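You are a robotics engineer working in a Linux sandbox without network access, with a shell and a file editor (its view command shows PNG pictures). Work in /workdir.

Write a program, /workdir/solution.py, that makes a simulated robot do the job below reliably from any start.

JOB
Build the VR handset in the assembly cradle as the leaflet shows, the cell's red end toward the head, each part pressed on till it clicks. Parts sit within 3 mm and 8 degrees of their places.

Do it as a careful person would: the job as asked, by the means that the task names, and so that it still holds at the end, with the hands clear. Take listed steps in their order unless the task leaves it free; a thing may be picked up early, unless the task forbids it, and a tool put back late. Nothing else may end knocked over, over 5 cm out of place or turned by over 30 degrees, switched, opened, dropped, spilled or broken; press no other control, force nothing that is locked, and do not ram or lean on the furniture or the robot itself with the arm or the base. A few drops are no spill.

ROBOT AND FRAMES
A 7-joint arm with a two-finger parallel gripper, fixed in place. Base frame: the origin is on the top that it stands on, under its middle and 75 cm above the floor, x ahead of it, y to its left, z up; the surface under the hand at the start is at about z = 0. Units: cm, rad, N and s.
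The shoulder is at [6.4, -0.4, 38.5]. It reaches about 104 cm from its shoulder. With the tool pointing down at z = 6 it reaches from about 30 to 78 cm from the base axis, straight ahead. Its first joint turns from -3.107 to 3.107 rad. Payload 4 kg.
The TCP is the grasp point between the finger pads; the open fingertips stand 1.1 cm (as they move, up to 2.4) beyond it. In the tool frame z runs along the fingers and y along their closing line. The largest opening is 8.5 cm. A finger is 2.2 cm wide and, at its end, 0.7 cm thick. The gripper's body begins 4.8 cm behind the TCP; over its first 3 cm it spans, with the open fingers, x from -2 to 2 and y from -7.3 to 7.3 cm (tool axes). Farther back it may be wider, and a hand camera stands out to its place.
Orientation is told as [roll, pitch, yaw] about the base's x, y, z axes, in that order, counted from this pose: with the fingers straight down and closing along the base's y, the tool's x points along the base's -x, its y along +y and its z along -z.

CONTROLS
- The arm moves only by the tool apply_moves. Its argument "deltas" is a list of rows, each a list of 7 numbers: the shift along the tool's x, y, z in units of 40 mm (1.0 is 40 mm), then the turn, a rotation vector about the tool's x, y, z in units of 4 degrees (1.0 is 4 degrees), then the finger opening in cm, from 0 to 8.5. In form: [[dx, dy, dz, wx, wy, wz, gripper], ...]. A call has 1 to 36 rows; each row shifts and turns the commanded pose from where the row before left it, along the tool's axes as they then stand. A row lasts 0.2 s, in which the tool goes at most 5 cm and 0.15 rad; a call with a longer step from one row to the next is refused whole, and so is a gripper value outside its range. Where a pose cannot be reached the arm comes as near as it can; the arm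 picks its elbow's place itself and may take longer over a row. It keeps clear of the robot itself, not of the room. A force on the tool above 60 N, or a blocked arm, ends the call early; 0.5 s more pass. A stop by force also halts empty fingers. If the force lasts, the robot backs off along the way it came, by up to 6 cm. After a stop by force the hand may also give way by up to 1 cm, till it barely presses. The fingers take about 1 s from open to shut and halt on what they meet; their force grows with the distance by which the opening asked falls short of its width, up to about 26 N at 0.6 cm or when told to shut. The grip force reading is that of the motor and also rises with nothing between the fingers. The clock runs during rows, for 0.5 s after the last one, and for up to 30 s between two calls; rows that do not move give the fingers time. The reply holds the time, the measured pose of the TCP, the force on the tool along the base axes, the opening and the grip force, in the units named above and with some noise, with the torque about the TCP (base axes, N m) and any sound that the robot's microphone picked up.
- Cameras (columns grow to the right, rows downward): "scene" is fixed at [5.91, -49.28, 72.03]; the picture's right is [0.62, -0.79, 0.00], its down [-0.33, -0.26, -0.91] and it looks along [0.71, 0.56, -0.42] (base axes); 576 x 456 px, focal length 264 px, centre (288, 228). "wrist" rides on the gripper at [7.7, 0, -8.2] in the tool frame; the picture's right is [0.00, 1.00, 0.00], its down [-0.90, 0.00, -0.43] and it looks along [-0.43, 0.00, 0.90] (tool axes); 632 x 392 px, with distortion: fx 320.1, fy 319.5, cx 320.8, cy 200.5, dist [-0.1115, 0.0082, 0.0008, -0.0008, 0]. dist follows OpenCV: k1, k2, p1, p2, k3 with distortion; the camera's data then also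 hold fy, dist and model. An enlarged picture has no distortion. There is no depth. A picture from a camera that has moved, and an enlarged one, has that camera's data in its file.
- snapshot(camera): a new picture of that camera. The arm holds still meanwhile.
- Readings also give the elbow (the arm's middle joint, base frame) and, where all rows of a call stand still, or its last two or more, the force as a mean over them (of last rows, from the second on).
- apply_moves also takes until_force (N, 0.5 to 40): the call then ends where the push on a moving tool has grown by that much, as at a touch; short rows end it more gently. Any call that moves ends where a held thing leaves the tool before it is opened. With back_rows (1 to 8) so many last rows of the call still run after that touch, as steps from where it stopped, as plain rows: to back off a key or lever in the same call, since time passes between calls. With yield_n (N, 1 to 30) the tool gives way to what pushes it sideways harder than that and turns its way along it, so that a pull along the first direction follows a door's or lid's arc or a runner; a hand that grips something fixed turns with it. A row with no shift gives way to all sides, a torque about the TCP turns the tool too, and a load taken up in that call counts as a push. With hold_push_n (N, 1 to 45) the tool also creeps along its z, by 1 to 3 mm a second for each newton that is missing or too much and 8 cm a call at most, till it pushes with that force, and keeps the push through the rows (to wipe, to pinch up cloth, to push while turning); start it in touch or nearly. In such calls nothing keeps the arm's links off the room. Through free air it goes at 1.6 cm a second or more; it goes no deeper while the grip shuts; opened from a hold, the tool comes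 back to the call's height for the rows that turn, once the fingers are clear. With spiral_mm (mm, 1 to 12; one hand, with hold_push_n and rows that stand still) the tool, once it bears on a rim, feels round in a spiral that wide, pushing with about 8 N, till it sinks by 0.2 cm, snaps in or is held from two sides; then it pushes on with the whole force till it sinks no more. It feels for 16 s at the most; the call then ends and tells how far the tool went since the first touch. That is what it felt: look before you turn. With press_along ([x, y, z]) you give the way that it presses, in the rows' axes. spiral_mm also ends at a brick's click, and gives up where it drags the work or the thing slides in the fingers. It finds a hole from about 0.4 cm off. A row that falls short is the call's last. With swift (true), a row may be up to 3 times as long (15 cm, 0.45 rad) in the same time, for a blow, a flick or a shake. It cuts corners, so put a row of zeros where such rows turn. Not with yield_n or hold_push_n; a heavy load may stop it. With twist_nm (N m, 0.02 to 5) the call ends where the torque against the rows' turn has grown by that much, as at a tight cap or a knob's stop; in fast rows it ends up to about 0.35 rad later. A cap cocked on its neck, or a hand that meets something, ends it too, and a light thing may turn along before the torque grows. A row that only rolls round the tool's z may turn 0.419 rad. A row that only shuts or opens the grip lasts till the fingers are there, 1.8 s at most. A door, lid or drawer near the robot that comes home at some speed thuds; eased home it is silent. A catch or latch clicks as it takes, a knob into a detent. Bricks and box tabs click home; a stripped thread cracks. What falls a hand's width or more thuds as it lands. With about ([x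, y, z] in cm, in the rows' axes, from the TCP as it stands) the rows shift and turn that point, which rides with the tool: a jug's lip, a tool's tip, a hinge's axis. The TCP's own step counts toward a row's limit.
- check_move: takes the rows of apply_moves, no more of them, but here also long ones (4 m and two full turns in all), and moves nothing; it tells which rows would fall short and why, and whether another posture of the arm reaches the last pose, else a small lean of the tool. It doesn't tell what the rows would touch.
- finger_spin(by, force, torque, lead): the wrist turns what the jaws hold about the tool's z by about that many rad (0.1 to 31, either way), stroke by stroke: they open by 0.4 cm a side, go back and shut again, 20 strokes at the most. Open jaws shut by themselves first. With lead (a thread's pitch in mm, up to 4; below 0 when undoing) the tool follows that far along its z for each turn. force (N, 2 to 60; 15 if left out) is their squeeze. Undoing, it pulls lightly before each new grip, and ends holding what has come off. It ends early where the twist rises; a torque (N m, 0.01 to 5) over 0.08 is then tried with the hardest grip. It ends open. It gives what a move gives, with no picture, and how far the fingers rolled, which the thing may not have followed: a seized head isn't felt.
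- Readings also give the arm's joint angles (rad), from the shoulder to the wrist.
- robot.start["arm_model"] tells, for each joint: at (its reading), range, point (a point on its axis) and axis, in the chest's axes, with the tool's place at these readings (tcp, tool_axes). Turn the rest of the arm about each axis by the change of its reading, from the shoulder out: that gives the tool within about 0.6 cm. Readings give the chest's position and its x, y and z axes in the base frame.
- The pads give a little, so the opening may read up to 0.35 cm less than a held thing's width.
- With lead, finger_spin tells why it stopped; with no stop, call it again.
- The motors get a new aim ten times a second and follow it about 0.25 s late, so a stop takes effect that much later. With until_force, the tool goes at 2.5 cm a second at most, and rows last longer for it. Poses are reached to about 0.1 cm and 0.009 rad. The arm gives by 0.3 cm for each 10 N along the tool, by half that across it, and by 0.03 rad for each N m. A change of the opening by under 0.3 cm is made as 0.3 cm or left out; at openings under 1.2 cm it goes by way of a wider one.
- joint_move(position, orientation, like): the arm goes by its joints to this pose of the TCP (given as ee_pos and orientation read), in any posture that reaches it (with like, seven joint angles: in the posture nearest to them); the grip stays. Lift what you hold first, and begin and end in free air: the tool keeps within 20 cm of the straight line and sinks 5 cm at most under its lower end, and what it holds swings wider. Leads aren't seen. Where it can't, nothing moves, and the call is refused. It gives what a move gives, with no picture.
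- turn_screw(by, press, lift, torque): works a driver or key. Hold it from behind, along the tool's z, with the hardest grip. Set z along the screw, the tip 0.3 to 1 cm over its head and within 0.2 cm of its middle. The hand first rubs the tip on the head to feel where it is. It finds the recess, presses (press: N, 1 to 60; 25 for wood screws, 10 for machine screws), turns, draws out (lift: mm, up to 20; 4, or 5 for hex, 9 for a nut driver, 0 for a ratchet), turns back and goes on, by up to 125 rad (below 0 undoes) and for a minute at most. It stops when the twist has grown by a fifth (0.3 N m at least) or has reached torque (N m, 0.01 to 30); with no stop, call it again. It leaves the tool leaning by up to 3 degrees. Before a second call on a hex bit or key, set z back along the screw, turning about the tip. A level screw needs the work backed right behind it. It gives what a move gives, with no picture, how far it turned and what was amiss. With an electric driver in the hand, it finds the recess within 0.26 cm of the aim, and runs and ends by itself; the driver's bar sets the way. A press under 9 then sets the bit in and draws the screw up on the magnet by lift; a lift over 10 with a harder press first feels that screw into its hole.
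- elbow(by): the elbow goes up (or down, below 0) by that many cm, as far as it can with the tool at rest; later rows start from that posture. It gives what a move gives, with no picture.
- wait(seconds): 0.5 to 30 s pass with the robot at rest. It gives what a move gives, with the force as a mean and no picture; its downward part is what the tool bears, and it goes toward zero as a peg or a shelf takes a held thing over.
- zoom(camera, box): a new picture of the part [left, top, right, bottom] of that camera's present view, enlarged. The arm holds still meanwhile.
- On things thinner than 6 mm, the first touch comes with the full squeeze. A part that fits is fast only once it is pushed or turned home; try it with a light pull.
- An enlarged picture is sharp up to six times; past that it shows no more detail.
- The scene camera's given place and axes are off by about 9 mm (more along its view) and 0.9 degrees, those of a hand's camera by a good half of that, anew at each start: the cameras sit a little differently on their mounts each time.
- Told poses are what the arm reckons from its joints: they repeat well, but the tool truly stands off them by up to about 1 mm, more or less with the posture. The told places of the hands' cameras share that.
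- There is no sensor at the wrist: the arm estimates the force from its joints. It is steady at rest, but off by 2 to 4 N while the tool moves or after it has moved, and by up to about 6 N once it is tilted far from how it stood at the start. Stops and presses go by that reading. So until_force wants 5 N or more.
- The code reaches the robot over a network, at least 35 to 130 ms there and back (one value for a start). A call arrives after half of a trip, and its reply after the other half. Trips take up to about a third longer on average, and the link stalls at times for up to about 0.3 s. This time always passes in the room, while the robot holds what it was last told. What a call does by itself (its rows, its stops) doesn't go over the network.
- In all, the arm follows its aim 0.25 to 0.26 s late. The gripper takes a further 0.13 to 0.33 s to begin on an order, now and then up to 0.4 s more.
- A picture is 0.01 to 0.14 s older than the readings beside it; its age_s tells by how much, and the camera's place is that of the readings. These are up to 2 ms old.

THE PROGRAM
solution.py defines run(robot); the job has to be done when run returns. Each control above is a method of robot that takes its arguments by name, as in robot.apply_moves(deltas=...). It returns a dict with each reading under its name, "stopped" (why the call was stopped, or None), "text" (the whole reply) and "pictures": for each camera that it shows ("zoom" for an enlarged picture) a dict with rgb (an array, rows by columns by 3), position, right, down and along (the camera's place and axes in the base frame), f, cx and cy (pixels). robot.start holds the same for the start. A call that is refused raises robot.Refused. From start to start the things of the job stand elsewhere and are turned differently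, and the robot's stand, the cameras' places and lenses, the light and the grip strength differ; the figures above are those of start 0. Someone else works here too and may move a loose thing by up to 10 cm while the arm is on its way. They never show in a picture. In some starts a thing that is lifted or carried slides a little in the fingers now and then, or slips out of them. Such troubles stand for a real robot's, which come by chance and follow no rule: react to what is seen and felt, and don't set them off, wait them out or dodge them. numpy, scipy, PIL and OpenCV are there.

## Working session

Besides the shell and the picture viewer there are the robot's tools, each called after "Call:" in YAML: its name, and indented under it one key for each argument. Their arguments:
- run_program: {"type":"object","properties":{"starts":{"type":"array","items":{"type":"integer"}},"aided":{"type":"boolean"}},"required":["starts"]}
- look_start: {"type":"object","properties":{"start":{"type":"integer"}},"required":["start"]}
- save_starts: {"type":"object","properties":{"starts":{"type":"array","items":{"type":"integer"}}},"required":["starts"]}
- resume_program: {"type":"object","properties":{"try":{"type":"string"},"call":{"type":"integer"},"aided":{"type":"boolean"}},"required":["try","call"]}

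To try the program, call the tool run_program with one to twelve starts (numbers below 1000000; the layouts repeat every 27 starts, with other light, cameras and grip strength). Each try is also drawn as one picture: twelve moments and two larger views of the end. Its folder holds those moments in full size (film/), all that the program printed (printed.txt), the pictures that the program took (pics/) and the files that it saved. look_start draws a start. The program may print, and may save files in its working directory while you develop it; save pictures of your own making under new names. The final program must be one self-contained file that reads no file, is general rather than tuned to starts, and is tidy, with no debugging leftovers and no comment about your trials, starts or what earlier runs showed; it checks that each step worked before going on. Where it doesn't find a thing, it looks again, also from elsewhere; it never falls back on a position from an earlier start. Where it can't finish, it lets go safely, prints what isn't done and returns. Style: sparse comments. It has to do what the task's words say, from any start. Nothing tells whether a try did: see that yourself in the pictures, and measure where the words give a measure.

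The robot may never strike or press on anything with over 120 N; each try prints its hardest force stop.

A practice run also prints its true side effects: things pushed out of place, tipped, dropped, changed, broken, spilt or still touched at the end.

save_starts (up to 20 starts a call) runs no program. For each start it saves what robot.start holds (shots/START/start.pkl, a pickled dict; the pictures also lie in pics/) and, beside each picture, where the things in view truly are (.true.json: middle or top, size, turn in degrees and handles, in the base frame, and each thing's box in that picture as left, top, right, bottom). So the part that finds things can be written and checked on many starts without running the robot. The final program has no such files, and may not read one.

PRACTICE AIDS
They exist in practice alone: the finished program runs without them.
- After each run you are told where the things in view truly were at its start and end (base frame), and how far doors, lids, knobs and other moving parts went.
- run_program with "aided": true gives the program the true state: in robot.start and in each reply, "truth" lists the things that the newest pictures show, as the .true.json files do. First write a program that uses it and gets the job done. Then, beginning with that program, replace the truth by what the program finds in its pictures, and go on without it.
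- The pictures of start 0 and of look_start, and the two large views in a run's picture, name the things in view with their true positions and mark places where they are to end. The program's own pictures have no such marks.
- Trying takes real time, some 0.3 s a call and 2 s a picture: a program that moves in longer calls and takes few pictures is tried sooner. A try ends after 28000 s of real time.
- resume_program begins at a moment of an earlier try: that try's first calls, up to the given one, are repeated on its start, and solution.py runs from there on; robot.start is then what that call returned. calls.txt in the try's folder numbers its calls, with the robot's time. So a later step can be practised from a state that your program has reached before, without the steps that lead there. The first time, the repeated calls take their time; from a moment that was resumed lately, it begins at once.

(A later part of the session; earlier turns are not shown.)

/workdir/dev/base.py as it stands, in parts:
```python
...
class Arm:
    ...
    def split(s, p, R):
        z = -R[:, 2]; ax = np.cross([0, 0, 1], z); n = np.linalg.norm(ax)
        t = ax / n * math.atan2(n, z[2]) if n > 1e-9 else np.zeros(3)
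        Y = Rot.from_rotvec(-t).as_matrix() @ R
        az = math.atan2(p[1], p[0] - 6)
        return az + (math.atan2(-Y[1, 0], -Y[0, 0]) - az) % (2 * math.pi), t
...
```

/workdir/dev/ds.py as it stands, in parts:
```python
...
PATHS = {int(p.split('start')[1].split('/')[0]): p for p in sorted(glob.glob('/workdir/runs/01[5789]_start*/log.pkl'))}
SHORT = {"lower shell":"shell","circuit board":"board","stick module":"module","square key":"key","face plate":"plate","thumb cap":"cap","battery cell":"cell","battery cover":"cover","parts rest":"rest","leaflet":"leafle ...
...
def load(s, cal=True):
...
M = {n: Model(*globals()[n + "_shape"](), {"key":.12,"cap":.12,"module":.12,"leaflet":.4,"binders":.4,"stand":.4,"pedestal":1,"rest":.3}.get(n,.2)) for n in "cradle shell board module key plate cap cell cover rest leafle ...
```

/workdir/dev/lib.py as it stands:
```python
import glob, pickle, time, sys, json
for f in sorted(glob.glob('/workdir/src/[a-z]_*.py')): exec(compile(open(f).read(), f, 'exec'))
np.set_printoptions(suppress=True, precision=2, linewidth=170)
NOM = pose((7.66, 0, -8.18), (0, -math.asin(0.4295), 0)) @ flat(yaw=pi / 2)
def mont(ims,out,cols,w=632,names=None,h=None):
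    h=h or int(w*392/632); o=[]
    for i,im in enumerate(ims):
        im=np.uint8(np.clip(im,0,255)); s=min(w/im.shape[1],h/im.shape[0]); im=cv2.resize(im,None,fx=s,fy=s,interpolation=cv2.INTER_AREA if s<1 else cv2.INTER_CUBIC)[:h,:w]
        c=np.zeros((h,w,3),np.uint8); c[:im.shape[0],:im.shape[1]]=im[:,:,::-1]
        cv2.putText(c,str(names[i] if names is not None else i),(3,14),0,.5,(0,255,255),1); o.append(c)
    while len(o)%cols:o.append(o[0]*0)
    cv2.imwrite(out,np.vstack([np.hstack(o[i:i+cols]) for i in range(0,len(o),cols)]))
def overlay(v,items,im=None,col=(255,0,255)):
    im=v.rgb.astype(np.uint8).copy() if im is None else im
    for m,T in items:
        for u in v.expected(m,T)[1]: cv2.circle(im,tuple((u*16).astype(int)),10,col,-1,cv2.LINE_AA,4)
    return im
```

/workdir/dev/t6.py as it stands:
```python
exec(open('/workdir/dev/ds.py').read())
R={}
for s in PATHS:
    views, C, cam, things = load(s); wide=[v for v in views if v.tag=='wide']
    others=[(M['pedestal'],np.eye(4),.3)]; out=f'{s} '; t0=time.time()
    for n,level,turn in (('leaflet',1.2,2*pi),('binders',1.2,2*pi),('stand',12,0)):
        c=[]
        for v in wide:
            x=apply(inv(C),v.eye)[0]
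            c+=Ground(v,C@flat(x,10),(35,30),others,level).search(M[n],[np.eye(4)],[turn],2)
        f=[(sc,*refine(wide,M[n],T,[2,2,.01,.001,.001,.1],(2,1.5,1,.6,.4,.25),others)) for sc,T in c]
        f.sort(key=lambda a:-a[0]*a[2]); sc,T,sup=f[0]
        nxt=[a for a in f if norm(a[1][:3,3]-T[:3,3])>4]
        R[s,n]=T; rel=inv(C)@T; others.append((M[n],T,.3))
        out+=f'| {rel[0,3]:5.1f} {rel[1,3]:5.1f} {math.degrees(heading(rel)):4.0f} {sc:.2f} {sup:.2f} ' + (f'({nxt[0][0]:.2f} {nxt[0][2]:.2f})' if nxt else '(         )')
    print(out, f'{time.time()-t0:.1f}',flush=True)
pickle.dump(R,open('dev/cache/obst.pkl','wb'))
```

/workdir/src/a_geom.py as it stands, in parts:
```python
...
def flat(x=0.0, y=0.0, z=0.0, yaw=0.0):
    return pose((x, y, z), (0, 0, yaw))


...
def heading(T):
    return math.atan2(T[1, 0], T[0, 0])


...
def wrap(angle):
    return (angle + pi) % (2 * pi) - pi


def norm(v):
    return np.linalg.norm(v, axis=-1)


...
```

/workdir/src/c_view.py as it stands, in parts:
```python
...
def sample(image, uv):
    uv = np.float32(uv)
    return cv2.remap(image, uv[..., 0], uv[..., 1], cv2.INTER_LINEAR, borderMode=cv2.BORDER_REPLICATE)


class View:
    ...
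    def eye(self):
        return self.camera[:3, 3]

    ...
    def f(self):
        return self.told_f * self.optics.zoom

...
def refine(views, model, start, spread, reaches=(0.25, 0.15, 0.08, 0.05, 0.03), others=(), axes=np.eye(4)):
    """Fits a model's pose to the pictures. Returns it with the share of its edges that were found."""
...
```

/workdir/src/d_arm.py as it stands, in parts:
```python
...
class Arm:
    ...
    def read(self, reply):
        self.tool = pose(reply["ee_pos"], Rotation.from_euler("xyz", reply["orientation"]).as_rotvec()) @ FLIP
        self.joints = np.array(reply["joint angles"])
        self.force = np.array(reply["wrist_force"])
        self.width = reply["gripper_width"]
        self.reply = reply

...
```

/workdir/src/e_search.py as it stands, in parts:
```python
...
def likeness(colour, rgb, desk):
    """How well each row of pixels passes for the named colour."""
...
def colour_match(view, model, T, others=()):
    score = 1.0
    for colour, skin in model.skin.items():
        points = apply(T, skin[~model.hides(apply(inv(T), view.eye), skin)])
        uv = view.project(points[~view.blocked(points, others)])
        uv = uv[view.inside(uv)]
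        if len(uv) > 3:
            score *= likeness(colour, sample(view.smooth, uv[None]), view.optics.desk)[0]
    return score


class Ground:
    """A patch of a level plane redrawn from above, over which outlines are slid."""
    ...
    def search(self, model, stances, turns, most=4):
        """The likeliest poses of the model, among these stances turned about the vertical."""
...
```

```bash
cd /workdir && python3 - <<'EOF'
s=open('dev/t6.py').read()
s=s.replace("[np.eye(4)],[turn],2)","[flat(yaw=-turn/2)],[turn],4)").replace("2*pi","0.7").replace("f.sort(key=lambda a:-a[0]*a[2])","f=[(np.mean([colour_match(v,M[n],T,others) for v in wide]),T,sup) for sc,T,sup in f]; f.sort(key=lambda a:-a[0]*a[2])")
open('dev/t6.py','w').write(s)
p='src/e_search.py'; s=open(p).read()
s=s.replace('''        if len(uv) > 3:
            score *= likeness(colour, sample(view.smooth, uv[None]), view.optics.desk)[0]
''','''        score *= likeness(colour, sample(view.smooth, uv[None]), view.optics.desk)[0] if len(uv) > 3 else 0.8
''')
open(p,'w').write(s)
EOF
python3 dev/t6.py | cut -c1-3,20-
cat > dev/t7.py <<'EOF'
exec(open('/workdir/dev/ds.py').read())
R=pickle.load(open('dev/cache/obst.pkl','rb'))
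TURN=dict(shell=2*pi,board=2*pi,module=pi/2,key=pi/2,plate=2*pi,cap=0,cell=2*pi,cover=2*pi,rest=2*pi)
OUT={}
for s in PATHS:
    views, C, cam, things = load(s); t0=time.time()
    others=[(M['pedestal'],np.eye(4),.3)]+[(M[n],R[s,n],.3) for n in ('leaflet','binders','stand')]
    cand={n:[] for n in TURN}
    for v in views:
        if not v.tag.startswith('patch'): continue
        x,y=map(float,v.tag.split()[1:]); g=Ground(v,C@flat(x,y),(21,16),others)
        for n in TURN:
            for sc,T in g.search(M[n],[np.eye(4)],[TURN[n]],3):
                if sc<.06: continue
                T,sup=refine([v],M[n],T,[.5,.5,.01,.001,.001,.2],(.4,.3,.2,.12,.08),others)
                cand[n].append((sc,sup,colour_match(v,M[n],T,others),T))
    out=f'{s} '
    for n in TURN:
        tr=[t for t in things if SHORT.get(t['name'])==n]; used=[]
        out+=f'|{n[:3]} '
        for t in tr:
            g=[c for c in cand[n] if norm(c[3][:2,3]-t['centre'][:2])<1 and (TURN[n]==0 or abs(wrap((heading(c[3])-math.radians(t['yaw']))*2*pi/TURN[n]))<.5)]
            used+=[id(c) for c in g]
            out+=('%.0f/%.0f/%.0f '%tuple(100*np.array(max(g,key=lambda c:c[1]*c[2])[:3])) if g else 'MISS ')
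        b=[c for c in cand[n] if id(c) not in used]
        if b:
            c=max(b,key=lambda c:c[1]*c[2])
            if c[1]*c[2]>.2: out+='(%.0f/%.0f/%.0f%s)'%(*(100*np.array(c[:3])), '*' if any(norm(c[3][:2,3]-t['centre'][:2])<3 for t in tr) else '')
    print(out, f'{time.time()-t0:.0f}',flush=True)
EOF
python3 dev/t7.py | sed 's#/100##g'
```

```text
27 -3 1.00 0.58 (1.00 0.46)|  56.8  -2.1   -0 0.27 0.23 (0.26 0.23)| -20.1  26.5   -0 1.00 0.51 (1.00 0.27) 1.8
37 -1 1.00 0.60 (1.00 0.45)|  43.6   1.2   -2 0.86 0.23 (0.27 0.26)| -20.2  26.4   -0 1.00 0.46 (1.00 0.32) 1.6
28  1 0.95 0.69 (0.89 0.41)|  41.3   0.0    0 0.88 0.72 (0.29 0.17)| -20.1  26.4   -1 1.00 0.57 (1.00 0.30) 1.7
29 -1 1.00 0.55 (1.00 0.35)|  43.6   1.1   -0 0.81 0.34 (0.43 0.20)| -20.2  26.4   -0 1.00 0.46 (1.00 0.29) 1.6
30  1 1.00 0.60 (0.78 0.21)|  41.2  -0.1    0 0.88 0.67 (0.23 0.23)| -20.2  26.3   -0 1.00 0.53 (1.00 0.31) 1.8
31 -2 1.00 0.57 (1.00 0.25)|  54.5  -2.6    0 0.27 0.25 (0.27 0.16)| -20.1  26.3   -1 1.00 0.50 (0.93 0.35) 1.6
32 -2 1.00 0.67 (1.00 0.47)|  41.3  -0.1    0 0.85 0.63 (0.45 0.32)| -20.1  26.4   -0 0.92 0.55 (1.00 0.36) 1.7
33  1 1.00 0.62 (1.00 0.54)|   1.8  27.2  -15 0.43 0.34 (0.47 0.18)| -20.2  26.5    1 1.00 0.55 (1.00 0.28) 1.7
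34 -1 1.00 0.63 (1.00 0.14)|  41.3  -0.1    0 0.88 0.63 (0.41 0.31)| -20.2  26.4   -1 1.00 0.49 (1.00 0.28) 1.7
35 -2 1.00 0.64 (1.00 0.17)|  41.3  -0.0    0 0.88 0.71 (0.43 0.33)| -20.2  26.5   -0 1.00 0.62 (1.00 0.33) 1.7
36  0 1.00 0.61 (1.00 0.41)|  41.4  -0.0   -0 0.88 0.71 (0.47 0.26)| -20.2  26.4   -0 1.00 0.54 (1.00 0.32) 1.7
38  1 1.00 0.63 (1.00 0.45)|  -3.0  27.3  -20 0.43 0.31 (0.42 0.30)| -20.2  26.5   -0 1.00 0.61 (1.00 0.27) 1.7
39 -1 1.00 0.62 (1.00 0.43)|  41.3  -0.0    0 0.88 0.71 (0.29 0.26)| -20.2  26.3   -1 1.00 0.60 (1.00 0.35) 1.7
40 -0 1.00 0.67 (1.00 0.43)|  41.4  -0.0    0 0.88 0.74 (0.29 0.33)| -20.2  26.5    0 1.00 0.57 (1.00 0.30) 1.6
41 -6 1.00 0.66 (0.84 0.23)|  41.4  -0.1   -0 0.88 0.75 (0.65 0.43)| -20.1  26.5   -0 1.00 0.53 (1.00 0.31) 1.8
42  0 1.00 0.67 (0.75 0.22)|  41.3  -0.0   -0 0.88 0.68 (0.43 0.16)| -20.2  26.5   -0 1.00 0.49 (1.00 0.31) 1.7
43 -0 1.00 0.51 (0.73 0.23)|  41.2  -0.1    0 0.88 0.69 (0.47 0.23)| -20.2  26.4   -1 1.00 0.54 (1.00 0.30) 1.6
44 -1 1.00 0.64 (1.00 0.43)|  41.4  -0.0    0 0.88 0.72 (0.29 0.24)| -20.2  26.4    1 1.00 0.51 (1.00 0.34) 1.6
45  1 1.00 0.54 (1.00 0.39)|  43.4   1.1    0 0.79 0.35 (0.43 0.28)| -20.2  26.4    0 1.00 0.54 (0.93 0.31) 1.6
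46 -0 1.00 0.59 (1.00 0.42)|  -1.7  27.8  -15 0.43 0.21 (0.29 0.26)| -20.2  26.5    1 1.00 0.56 (0.93 0.37) 1.5
47  1 1.00 0.60 (1.00 0.29)|  41.3  -0.0   -0 0.88 0.71 (0.43 0.12)| -20.2  26.5   -1 1.00 0.53 (1.00 0.32) 1.6
48  0 1.00 0.65 (1.00 0.41)|  41.3   0.0    0 0.88 0.74 (0.50 0.32)| -20.2  26.3   -1 1.00 0.58 (1.00 0.33) 1.6
49 -5 1.00 0.61 (1.00 0.41)|  41.3  -0.1    0 0.88 0.66 (0.29 0.11)| -20.1  26.7   -0 1.00 0.47 (1.00 0.27) 1.7
50  2 1.00 0.58 (1.00 0.16)|  41.2  -0.1   -0 0.88 0.68 (0.43 0.23)| -20.0  26.3   -1 1.00 0.50 (1.00 0.29) 1.6
51 -4 1.00 0.58 (1.00 0.27)|  41.3  -0.0   -0 0.88 0.75 (0.47 0.28)| -20.1  26.4    0 1.00 0.51 (1.00 0.32) 1.6
52  2 1.00 0.66 (1.00 0.42)|  41.3   0.0   -0 0.88 0.66 (0.29 0.31)| -20.3  26.8    0 1.00 0.50 (1.00 0.26) 1.6
53  0 1.00 0.65 (1.00 0.40)|  41.2  -0.1    0 0.88 0.70 (0.46 0.30)| -20.1  26.4    0 1.00 0.59 (1.00 0.27) 1.6
27 |she 59/78 (23/21)|boa 38/59 |mod 50/54 (21/46*)|key 43/62 39/70 (15/46*)|pla 67/87/80 (39/72/60*)|cap 69/88 (28/44/80)|cel 60/81 |cov 48/85/80 (35/58/80)|res 57/47 (42/42*) 5
37 |she 31/90 (20/44/84)|boa 38/51 |mod 46/52 (26/44)|key 40/59 49/77 (27/43)|pla 64/83/80 (33/63/59*)|cap 66/84 (43/49/93)|cel 52/85 |cov 62/78/80 (26/57/80)|res 63/56 (47/45*) 5
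28 |she 57/78 (11/36/98)|boa 42/61 |mod 48/61 (37/35)|key 50/74 37/71 (21/25*)|pla 63/81/80 (40/57/59*)|cap 69/83 (47/58/93)|cel 56/85 |cov 68/93/80 (13/45/64)|res 60/55 (19/92/80) 5
29 |she 54/84 (25/27)|boa 41/44 (12/37/69*)|mod 48/64 (28/46/96)|key 35/79 44/78 (26/46*)|pla 64/93/80 (42/68/59*)|cap 71/76 (27/35)|cel 49/88 (18/41/75*)|cov 46/91/80 (28/49/61)|res 32/50 (47/39*) 5
30 |she 56/94 (30/43/95)|boa 42/66 |mod 46/51 (38/51)|key 44/56 50/69 |pla 63/98/80 (40/68/57*)|cap 68/84 (27/65/67)|cel 46/79 |cov 51/95/80 (14/45/55)|res 66/54 (51/45*) 6
31 |she 58/89 (30/58)|boa 23/35/68 |mod 47/65 (30/45)|key 30/47 50/69 (6/36/69)|pla 66/86/80 (48/71/59*)|cap 28/41/54 (37/50/92)|cel 56/80 |cov 67/92/80 |res 14/59  5
32 |she 43/74 (27/29*)|boa 35/38 |mod 45/50 (37/41)|key 36/70 33/52 (14/45/96*)|pla 66/84/80 (42/68/64*)|cap 71/77 (48/47/99)|cel 40/83 |cov 26/94/80 (15/77/51)|res 35/61 (49/43*) 5
33 |she 58/87 (19/31)|boa 37/53 (11/40/56*)|mod 23/56 (44/44)|key 42/67 34/71/91 (10/35/73*)|pla 62/90/80 (34/69/58*)|cap 68/88 (30/45)|cel 42/82 |cov 58/91/80 (26/26/80)|res 31/55  4
34 |she 55/83 (22/25)|boa 37/49 |mod 42/48 (36/42)|key 50/61 43/62 (14/54/53)|pla 64/85/80 (44/68/55*)|cap 70/86 (28/43)|cel 43/78 |cov 36/90/80 (11/54/64)|res 48/59 (41/29*) 5
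35 |she 55/95 (32/26*)|boa 40/45 (15/30/69*)|mod 48/80 (46/44)|key 48/63 48/63 (39/43)|pla 55/97/80 (38/69/60*)|cap 66/91 (24/48/86)|cel 32/83 |cov 67/96/80 (21/46/58)|res 66/59 (51/50*) 5
36 |she 40/90 (27/24*)|boa 41/61 |mod 45/50 (20/43/88)|key 44/65 50/76 (10/24/90*)|pla 65/87/80 (42/62/61*)|cap 69/85 (45/58)|cel 40/87 |cov 68/96/80 (12/37/64)|res 37/58 (22/62/80) 5
38 |she 54/87 (18/24/98)|boa 36/67/90 (9/43/60*)|mod 45/78 (38/41)|key 48/76 53/68 (30/42/69)|pla 26/86/80 (35/59/61*)|cap 67/90 (38/50)|cel 43/81 |cov 40/93/80 |res 54/52 (21/58*) 5
39 |she 55/89 (27/25/96*)|boa 36/66 |mod 42/64 (38/47)|key 50/66 38/78 (8/62*)|pla 63/94/80 (37/72/61*)|cap 66/81 (23/43)|cel 46/82 (12/33/78)|cov 59/97/80 |res 66/64 (51/52*) 5
40 |she 47/94 (26/24/91*)|boa 42/65 (10/33/62*)|mod 47/69 (40/47)|key 28/69 50/66 (24/47/66)|pla 62/86/80 (39/64/60*)|cap 67/91 (33/64/66)|cel 37/83 |cov 41/96/80 (10/87/64)|res 34/53 (22/58/80) 5
41 |she 54/46 (31/27*)|boa 33/47 |mod 45/68 (42/35)|key 47/72 22/77 (9/52/67)|pla 26/78/80 (26/45/79)|cap 63/90 (25/46/79)|cel 35/80 (14/42/51*)|cov 64/97/80 |res 38/66 (49/54*) 5
42 |she 57/36 (28/20*)|boa 37/35 (7/31/86*)|mod 44/67 (39/42)|key 45/72 29/70 (34/41)|pla 64/90/80 (45/71/60*)|cap 67/83 (39/49/96)|cel 59/86 |cov 65/96/80 (25/34/75)|res 38/57 (48/48*) 5
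43 |she 55/86 (33/28*)|boa 36/40 (7/29/71*)|mod 48/68 (30/35)|key 51/70 38/59 (14/38/94*)|pla 61/80 (32/63/49*)|cap 65/88 (44/59/84)|cel 57/87 |cov 67/98/80 |res 66/56 (24/96/80) 5
44 |she 57/91 (30/24/92*)|boa 32/66 (9/36/60*)|mod 42/75 (35/42)|key 46/61 43/54 (21/41/52)|pla 65/93/80 (42/68/60*)|cap 69/89 (38/41)|cel 47/86 |cov 35/98/80 (19/48/59)|res 37/59 (51/47*) 5
45 |she 55/90 (28/24*)|boa 36/62 |mod 45/78 (39/40)|key 18/73 44/72 |pla 61/89/80 (41/68/59*)|cap 68/84 (40/61/92)|cel 38/91 |cov 57/94/80 (27/51/68)|res 30/51 (44/42*) 5
46 |she 53/85 (30/21*)|boa 39/71 (9/36/58*)|mod 48/69 (32/31)|key 50/74 44/64 (14/41/59*)|pla 63/77/80 (10/70/64)|cap 69/90 (40/58/89)|cel 56/91 |cov 59/93/80 (45/50/80)|res 42/56 (28/47*) 5
47 |she 57/83 (27/22*)|boa 41/62/97 (12/34/63*)|mod 39/59 (23/44/89)|key 44/68 44/72 |pla 63/74/80 (41/49/60*)|cap 68/89 (46/52)|cel 53/89 |cov 56/94/80 (24/51/58)|res 43/54 (37/32*) 5
48 |she 56/92 (10/30/88)|boa 41/65 |mod 47/69 (27/41)|key 50/69 33/70 |pla 64/95/80 (39/70/60*)|cap 42/88 (42/43)|cel 55/90 |cov 69/97/80 (24/33/72)|res 67/57 (23/77/80) 5
49 |she 56/43 (31/46)|boa 38/47 |mod 47/47 (45/45)|key 45/79 47/70 (9/36/95*)|pla 64/87/80 (38/72/60*)|cap 69/82 (48/59)|cel 36/95 (18/37/92)|cov 60/92/80 |res 64/56 (45/39*) 5
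50 |she 47/93 (28/21*)|boa 32/48 |mod 40/61 (38/43)|key 53/72 50/69 (15/41/54*)|pla 39/87/80 (36/62/60*)|cap 62/76 (42/46/86)|cel 41/94 |cov 66/94/80 |res 64/59 (49/50*) 5
51 |she 55/88 (30/23/93*)|boa 29/58/77 |mod 43/65 (42/48)|key 47/59 41/72 (11/57/91)|pla 61/96/80 (39/70/60*)|cap 68/91 (11/51)|cel 42/73 |cov 63/91/80 |res 65/58 (22/88/80) 5
52 |she 43/87 |boa 9/40/31 |mod 22/50 (40/42*)|key 39/56 48/63 (11/32/87*)|pla 38/77/80 (43/63/67*)|cap 70/81 (39/51/90)|cel 42/83 |cov 69/91/80 (13/47/49)|res 35/54 (48/40*) 5
53 |she 55/85 |boa 31/57/99 |mod 42/64 (33/42)|key 40/71 55/76 (22/47/95*)|pla 64/96/80 (46/72/61*)|cap 55/82 (35/51/90)|cel 24/88 (10/53/80*)|cov 66/81/80 (15/35/64)|res 66/54 (52/51*) 5
```

```bash
cd /workdir && grep -h "SHORT" -A3 runs/017_start33/printed.txt | cut -c1-400; cat dev/x2.py | sed -n 1,70p; grep -v "^$" runs/012_start1/printed.txt | cut -c1-150 | head -50; python3 -c "
import pickle;d=pickle.load(open('shots/1/start.pkl','rb'));print(d['arm_model']['range'],d['arm_model']['point'][:2], d.keys())"
```

```text
15 0.14 0.48 [37.697  2.636  0.361] 0.76; SHORT time: 20.5
ee_pos: [-14.0, 24.94, 41.99]
orientation: [0.003, -0.005, 0.759]
wrist_force: [0.4, 0.4, -1.0]

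SEAT = dict(shell=flat(0, 0, .65), board=flat(-4.65, 0, 2.12), module=flat(-5.65, 0, 2.28), key=flat(-3.55, 1, 2.75), key2=flat(-3.55, -1, 2.75),
            plate=flat(-4.65, 0, 2.25), cap=flat(-5.65, 0, 3.9), cell=flat(2.75, 0, 1.47), cover=flat(2.92, 0, 1.9))
# name: (x, y, tip height, width, yaw of tool in part frame, extra yaw of part symmetric)
PLAN = [("shell", -2.9, 1.0, 5.8, pi, 0), ("board", 1.1, .62, 2.71, pi, 0), ("module", 0, .42, 1.6, pi, pi), ("key", 0, .9, 1.3, pi / 2, 0), ("key2", 0, .9, 1.3, -pi / 2, 0),
        ("plate", 0, .7, 5.8, pi, 0), ("cap", 0, .75, 1.81, pi, pi / 2), ("cell", 0, .45, 1.36, pi, 0), ("cover", 0, .6, 3.58, pi, 0)]
def run(robot):
    arm = Arm(robot)
    try:
        work(arm)
    finally:
        pickle.dump(LOG, open("log.pkl", "wb"))
def work(arm):
    C = P1["cradle"]
    for name, gx, tip, w, gyaw, sym in PLAN[7:]:
        kind = name.rstrip("2"); m = M[kind]
        T = P1[name] @ flat(yaw=sym)
        G = down(gx, 0, tip + fingertip(w), gyaw)
        print("=====", name)
        arm.grip = min(OPEN, w + 2.5)
        arm.go(raised(T @ G, 8), raised(T @ G, 4)); say(arm, "above")
        v = shoot(arm, apply(T, m.corners), name + " before")
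        T2, s = refine([v], m, T, [.3, .3, .02, .005, .005, .001 if kind == "cap" else .1])
        print("refined", twist(inv(T) @ T2), s); T = T2
        arm.grip = min(OPEN, w + 1.2)
        arm.go(raised(T @ G, 2.5), T @ G, step=1); say(arm, "down")
        arm.set_grip(0); say(arm, "shut")
        arm.go(raised(T @ G, 8)); say(arm, "lifted")
        goal = C @ SEAT[name]
        arm.go(raised(goal @ G, 6), raised(goal @ G, 3))
        v = shoot(arm, np.vstack([apply(arm.tool @ inv(G), m.corners), apply(goal, m.corners)]), name + " held", 14)
        H, s = refine([v], m, arm.tool @ inv(G), [.3, .3, .03, .02, .02, .001 if kind == "cap" else .05])
        print("in hand", twist(G @ inv(arm.tool) @ H), s, truth_of(v, kind))
        d = twist(G @ inv(arm.tool) @ H)
        G = inv(flat(d[0], d[1], 0, d[5])) @ G
        arm.go(raised(goal @ G, 2.0))
        arm.send([arm.aim] * 3); say(arm, "rest")
        f0 = arm.force[2]
        if name == "cell":
            arm.go(raised(goal @ G, 2.7 - 1.47 - tip), step=.4); say(arm, "over clips")
            arm.set_grip(2.2)
            v = shoot(arm, apply(goal, m.corners), name + " let go", 14); print(truth_of(v, kind))
            arm.go(raised(arm.aim, 1.2)); arm.set_grip(0)
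            G = down(0, 0, 1.4 + fingertip(0), gyaw)
        arm.send(arm.way(arm.aim, raised(goal @ G, -1), .2), until_force=6); say(arm, "touch")
        print("part in cradle", twist(inv(C) @ arm.tool @ inv(G)))
        for k in range(12):
            arm.send([raised(arm.aim, -.15)] * 3); say(arm, "press")
            if arm.force[2] - f0 > 26: break
        print("part in cradle", twist(inv(C) @ arm.tool @ inv(G)))
        v = shoot(arm, apply(goal, m.corners), name + " pressed", 14)
        arm.send([raised(arm.aim, arm.tool[2, 3] - arm.aim[2, 3])] * 2); say(arm, "relaxed")
        arm.set_grip(w + .8); say(arm, "open")
        arm.go(raised(arm.aim, 2), step=1)
        arm.grip = OPEN
        arm.go(raised(arm.aim, 3), step=.6)
        v = shoot(arm, apply(goal, m.corners), name + " after", 14)
        T2, s = refine([v], m, goal, [.1, .1, .3, .005, .005, .001 if kind == "cap" else .1])
        print("after", twist(inv(C) @ T2), s, truth_of(v, kind))
        arm.go(raised(arm.aim, 2))
UPTO = 7
===== cell
249.1 above: p [41.46, 4.93, 6.87] aimz 6.87 F [-0.1, 0.3, 1.7] w 3.89 gf 0.1 
refined [-0.002 -0.015 -0.011 -0.    -0.    -0.001] 0.8056081074503809
251.0 down: p [41.33, 4.96, 2.87] aimz 2.87 F [0.7, -0.1, 2.0] w 2.61 gf 0.1 
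252.4 shut: p [41.37, 4.96, 2.89] aimz 2.87 F [0.4, -0.7, 1.1] w 1.39 gf 33.6 {'mean force': [0.49, -0.45, 1.36]}
253.6 lifted: p [41.42, 4.98, 10.92] aimz 10.88 F [0.0, -0.4, -1.2] w 1.39 gf 33.6 
in hand [ 0.023 -0.013 -0.011 -0.    -0.012  0.004] 0.7539714972370942 [([53.0, 13.4, 5.2], 0.0, 2, [4.4, 5.9])]
257.6 rest: p [52.86, 13.4, 6.34] aimz 6.34 F [0.0, -0.6, -0.2] w 1.39 gf 33.9 {'mean force': [-0.02, -0.65, -0.01]}
259.2 over clips: p [52.87, 13.36, 5.13] aimz 5.13 F [-0.2, 0.3, 0.4] w 1.39 gf 33.3 
[([52.9, 13.4, 2.8], 0.0, 11, [2.0, 3.6])]
264.6 touch: p [52.9, 13.44, 5.75] aimz 5.75 F [0.0, 0.6, 0.0] w 0.0 gf 27.6 {'stopped': "stopped in row 6: the force on the tool changed by as much a
part in cradle [ 2.758  0.044  1.954 -0.002  0.003 -0.005]
265.8 press: p [52.87, 13.43, 5.66] aimz 5.60 F [-0.3, 0.4, 1.9] w 0.0 gf 23.5 {'mean force': [-0.31, 0.43, 1.68]}
267.0 press: p [52.88, 13.44, 5.65] aimz 5.45 F [-1.0, 0.2, 5.0] w 0.0 gf 23.7 {'mean force': [-1.3, 0.12, 5.0]}
268.2 press: p [52.89, 13.45, 5.62] aimz 5.30 F [-1.8, -0.1, 6.6] w 0.0 gf 23.8 {'mean force': [-1.83, 0.05, 6.8]}
269.3 press: p [52.89, 13.38, 5.36] aimz 5.15 F [-1.1, 0.6, 5.3] w 0.0 gf 23.9 {'mean force': [-0.11, 1.03, 5.63], 'heard': 'snap'}
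270.5 press: p [52.91, 13.43, 5.22] aimz 5.00 F [-1.3, 0.5, 6.5] w 0.0 gf 24.1 {'mean force': [-0.8, 0.48, 6.29]}
271.7 press: p [52.91, 13.43, 5.21] aimz 4.85 F [-0.9, 0.0, 9.1] w 0.0 gf 23.8 {'mean force': [-0.94, 0.15, 9.15]}
272.9 press: p [52.92, 13.44, 5.2] aimz 4.70 F [-1.7, 0.0, 11.1] w 0.0 gf 23.9 {'mean force': [-1.54, -0.02, 11.25]}
274.1 press: p [52.94, 13.45, 5.19] aimz 4.55 F [-2.8, -0.1, 15.3] w 0.0 gf 24.0 {'mean force': [-2.68, -0.31, 14.99]}
275.2 press: p [52.95, 13.46, 5.18] aimz 4.40 F [-3.6, -0.7, 17.6] w 0.0 gf 24.3 {'mean force': [-3.52, -0.53, 17.41]}
276.4 press: p [52.95, 13.46, 5.17] aimz 4.25 F [-4.1, 0.1, 19.6] w 0.0 gf 23.9 {'mean force': [-4.23, 0.32, 19.41]}
277.6 press: p [52.96, 13.46, 5.16] aimz 4.10 F [-5.2, -0.1, 23.2] w 0.0 gf 23.6 {'mean force': [-5.47, -0.03, 23.38]}
278.8 press: p [52.97, 13.46, 5.16] aimz 3.95 F [-6.2, -0.2, 25.6] w 0.0 gf 23.8 {'mean force': [-6.17, -0.24, 25.53]}
part in cradle [ 2.831  0.072  1.364  0.     0.002 -0.003]
279.9 relaxed: p [52.93, 13.44, 5.23] aimz 5.16 F [1.1, 0.9, 3.6] w 0.0 gf 23.5 
281.2 open: p [52.81, 13.38, 5.14] aimz 5.16 F [-0.2, -0.7, 1.2] w 2.21 gf 0.1 {'mean force': [0.49, 0.24, 2.24]}
after [ 2.66  -0.032  1.33  -0.     0.     0.006] 0.5570701701054523 [([52.9, 13.4, 2.2], 0.0, 12, [1.3, 3.0])]
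===== cover
290.6 above: p [70.93, -3.85, 6.85] aimz 6.89 F [0.8, 0.2, -0.4] w 6.07 gf 0.0 
refined [-0.026 -0.033 -0.034 -0.001 -0.007  0.003] 0.9228607972845716
292.4 down: p [70.94, -3.8, 2.86] aimz 2.86 F [-0.3, 0.6, 2.8] w 4.79 gf 0.1 
294.3 shut: p [70.95, -3.81, 2.89] aimz 2.86 F [-0.1, 0.6, 3.0] w 3.6 gf 33.5 {'mean force': [-0.39, 0.49, 2.59]}
295.7 lifted: p [71.0, -3.81, 10.84] aimz 10.86 F [1.0, 0.4, -0.4] w 3.6 gf 33.6 
in hand [-0.016 -0.011 -0.013  0.004 -0.001  0.001] 0.88576559818672 [([53.0, 13.4, 5.6], 0.0, 1, [4.8, 6.4])]
303.1 rest: p [53.08, 13.38, 6.81] aimz 6.80 F [-0.3, 0.8, 0.8] w 3.6 gf 33.6 {'mean force': [-0.3, 0.73, 0.79]}
306.3 touch: p [53.14, 13.4, 4.93] aimz 4.93 F [0.5, 0.0, 2.4] w 3.6 gf 33.0 {'stopped': "stopped in row 13: the force on the tool changed by as much 
part in cradle [ 2.999 -0.01   2.034 -0.004 -0.002  0.002]
307.5 press: p [53.14, 13.41, 4.92] aimz 4.78 F [-0.2, 0.0, 5.3] w 3.6 gf 33.7 {'mean force': [-0.04, 0.09, 4.75]}
308.6 press: p [53.14, 13.42, 4.91] aimz 4.63 F [0.4, 0.0, 6.8] w 3.6 gf 33.9 {'mean force': [0.18, -0.04, 6.92]}
309.8 press: p [53.15, 13.42, 4.91] aimz 4.48 F [-0.5, -0.2, 8.9] w 3.6 gf 33.6 {'mean force': [-0.33, -0.15, 8.8]}
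311.0 press: p [53.16, 13.44, 4.9] aimz 4.33 F [-1.3, -0.3, 12.8] w 3.6 gf 34.1 {'mean force': [-1.59, -0.51, 12.88]}
312.2 press: p [53.18, 13.45, 4.89] aimz 4.18 F [-2.2, -0.6, 14.8] w 3.6 gf 34.5 {'mean force': [-2.11, -0.73, 14.86]}
313.4 press: p [53.19, 13.45, 4.88] aimz 4.03 F [-3.4, 0.0, 18.8] w 3.6 gf 33.9 {'mean force': [-3.48, -0.02, 18.67]}
314.6 press: p [53.15, 13.41, 4.79] aimz 3.88 F [-5.0, 0.0, 19.7] w 3.6 gf 33.9 {'mean force': [-4.82, -0.1, 19.76], 'heard': 'snap'}
315.8 press: p [53.15, 13.42, 4.79] aimz 3.73 F [-5.4, -1.1, 23.5] w 3.6 gf 33.6 {'mean force': [-5.29, -1.32, 23.19]}
317.0 press: p [53.15, 13.43, 4.78] aimz 3.58 F [-5.8, -1.3, 25.4] w 3.6 gf 33.6 {'mean force': [-5.99, -1.54, 25.36]}
318.2 press: p [53.15, 13.43, 4.78] aimz 3.43 F [-7.2, -0.9, 29.2] w 3.6 gf 33.9 {'mean force': [-7.21, -0.71, 29.02]}
part in cradle [ 3.015  0.02   1.884 -0.004 -0.004  0.004]
319.2 relaxed: p [53.1, 13.39, 4.81] aimz 4.78 F [-0.2, 0.9, 2.1] w 3.6 gf 33.7 
[[-3.05433, 3.05433], [-2.19911, 2.19911], [-3.05433, 3.05433], [0.03491, 2.53073], [-3.05433, 3.05433], [-2.04204, 2.04204], [-3.05433, 3.05433]] [[6.0, 0.0, -12.83], [5.82, -0.51, 0.0]] dict_keys(['stopped', 'text', 'time', 'ee_pos', 'orientation', 'wrist_force', 'torque', 'gripper_width', 'gripper_force', 'joint angles', 'elbow', 'chest position', 'chest axes', 'pictures', 'arm_model'])
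```

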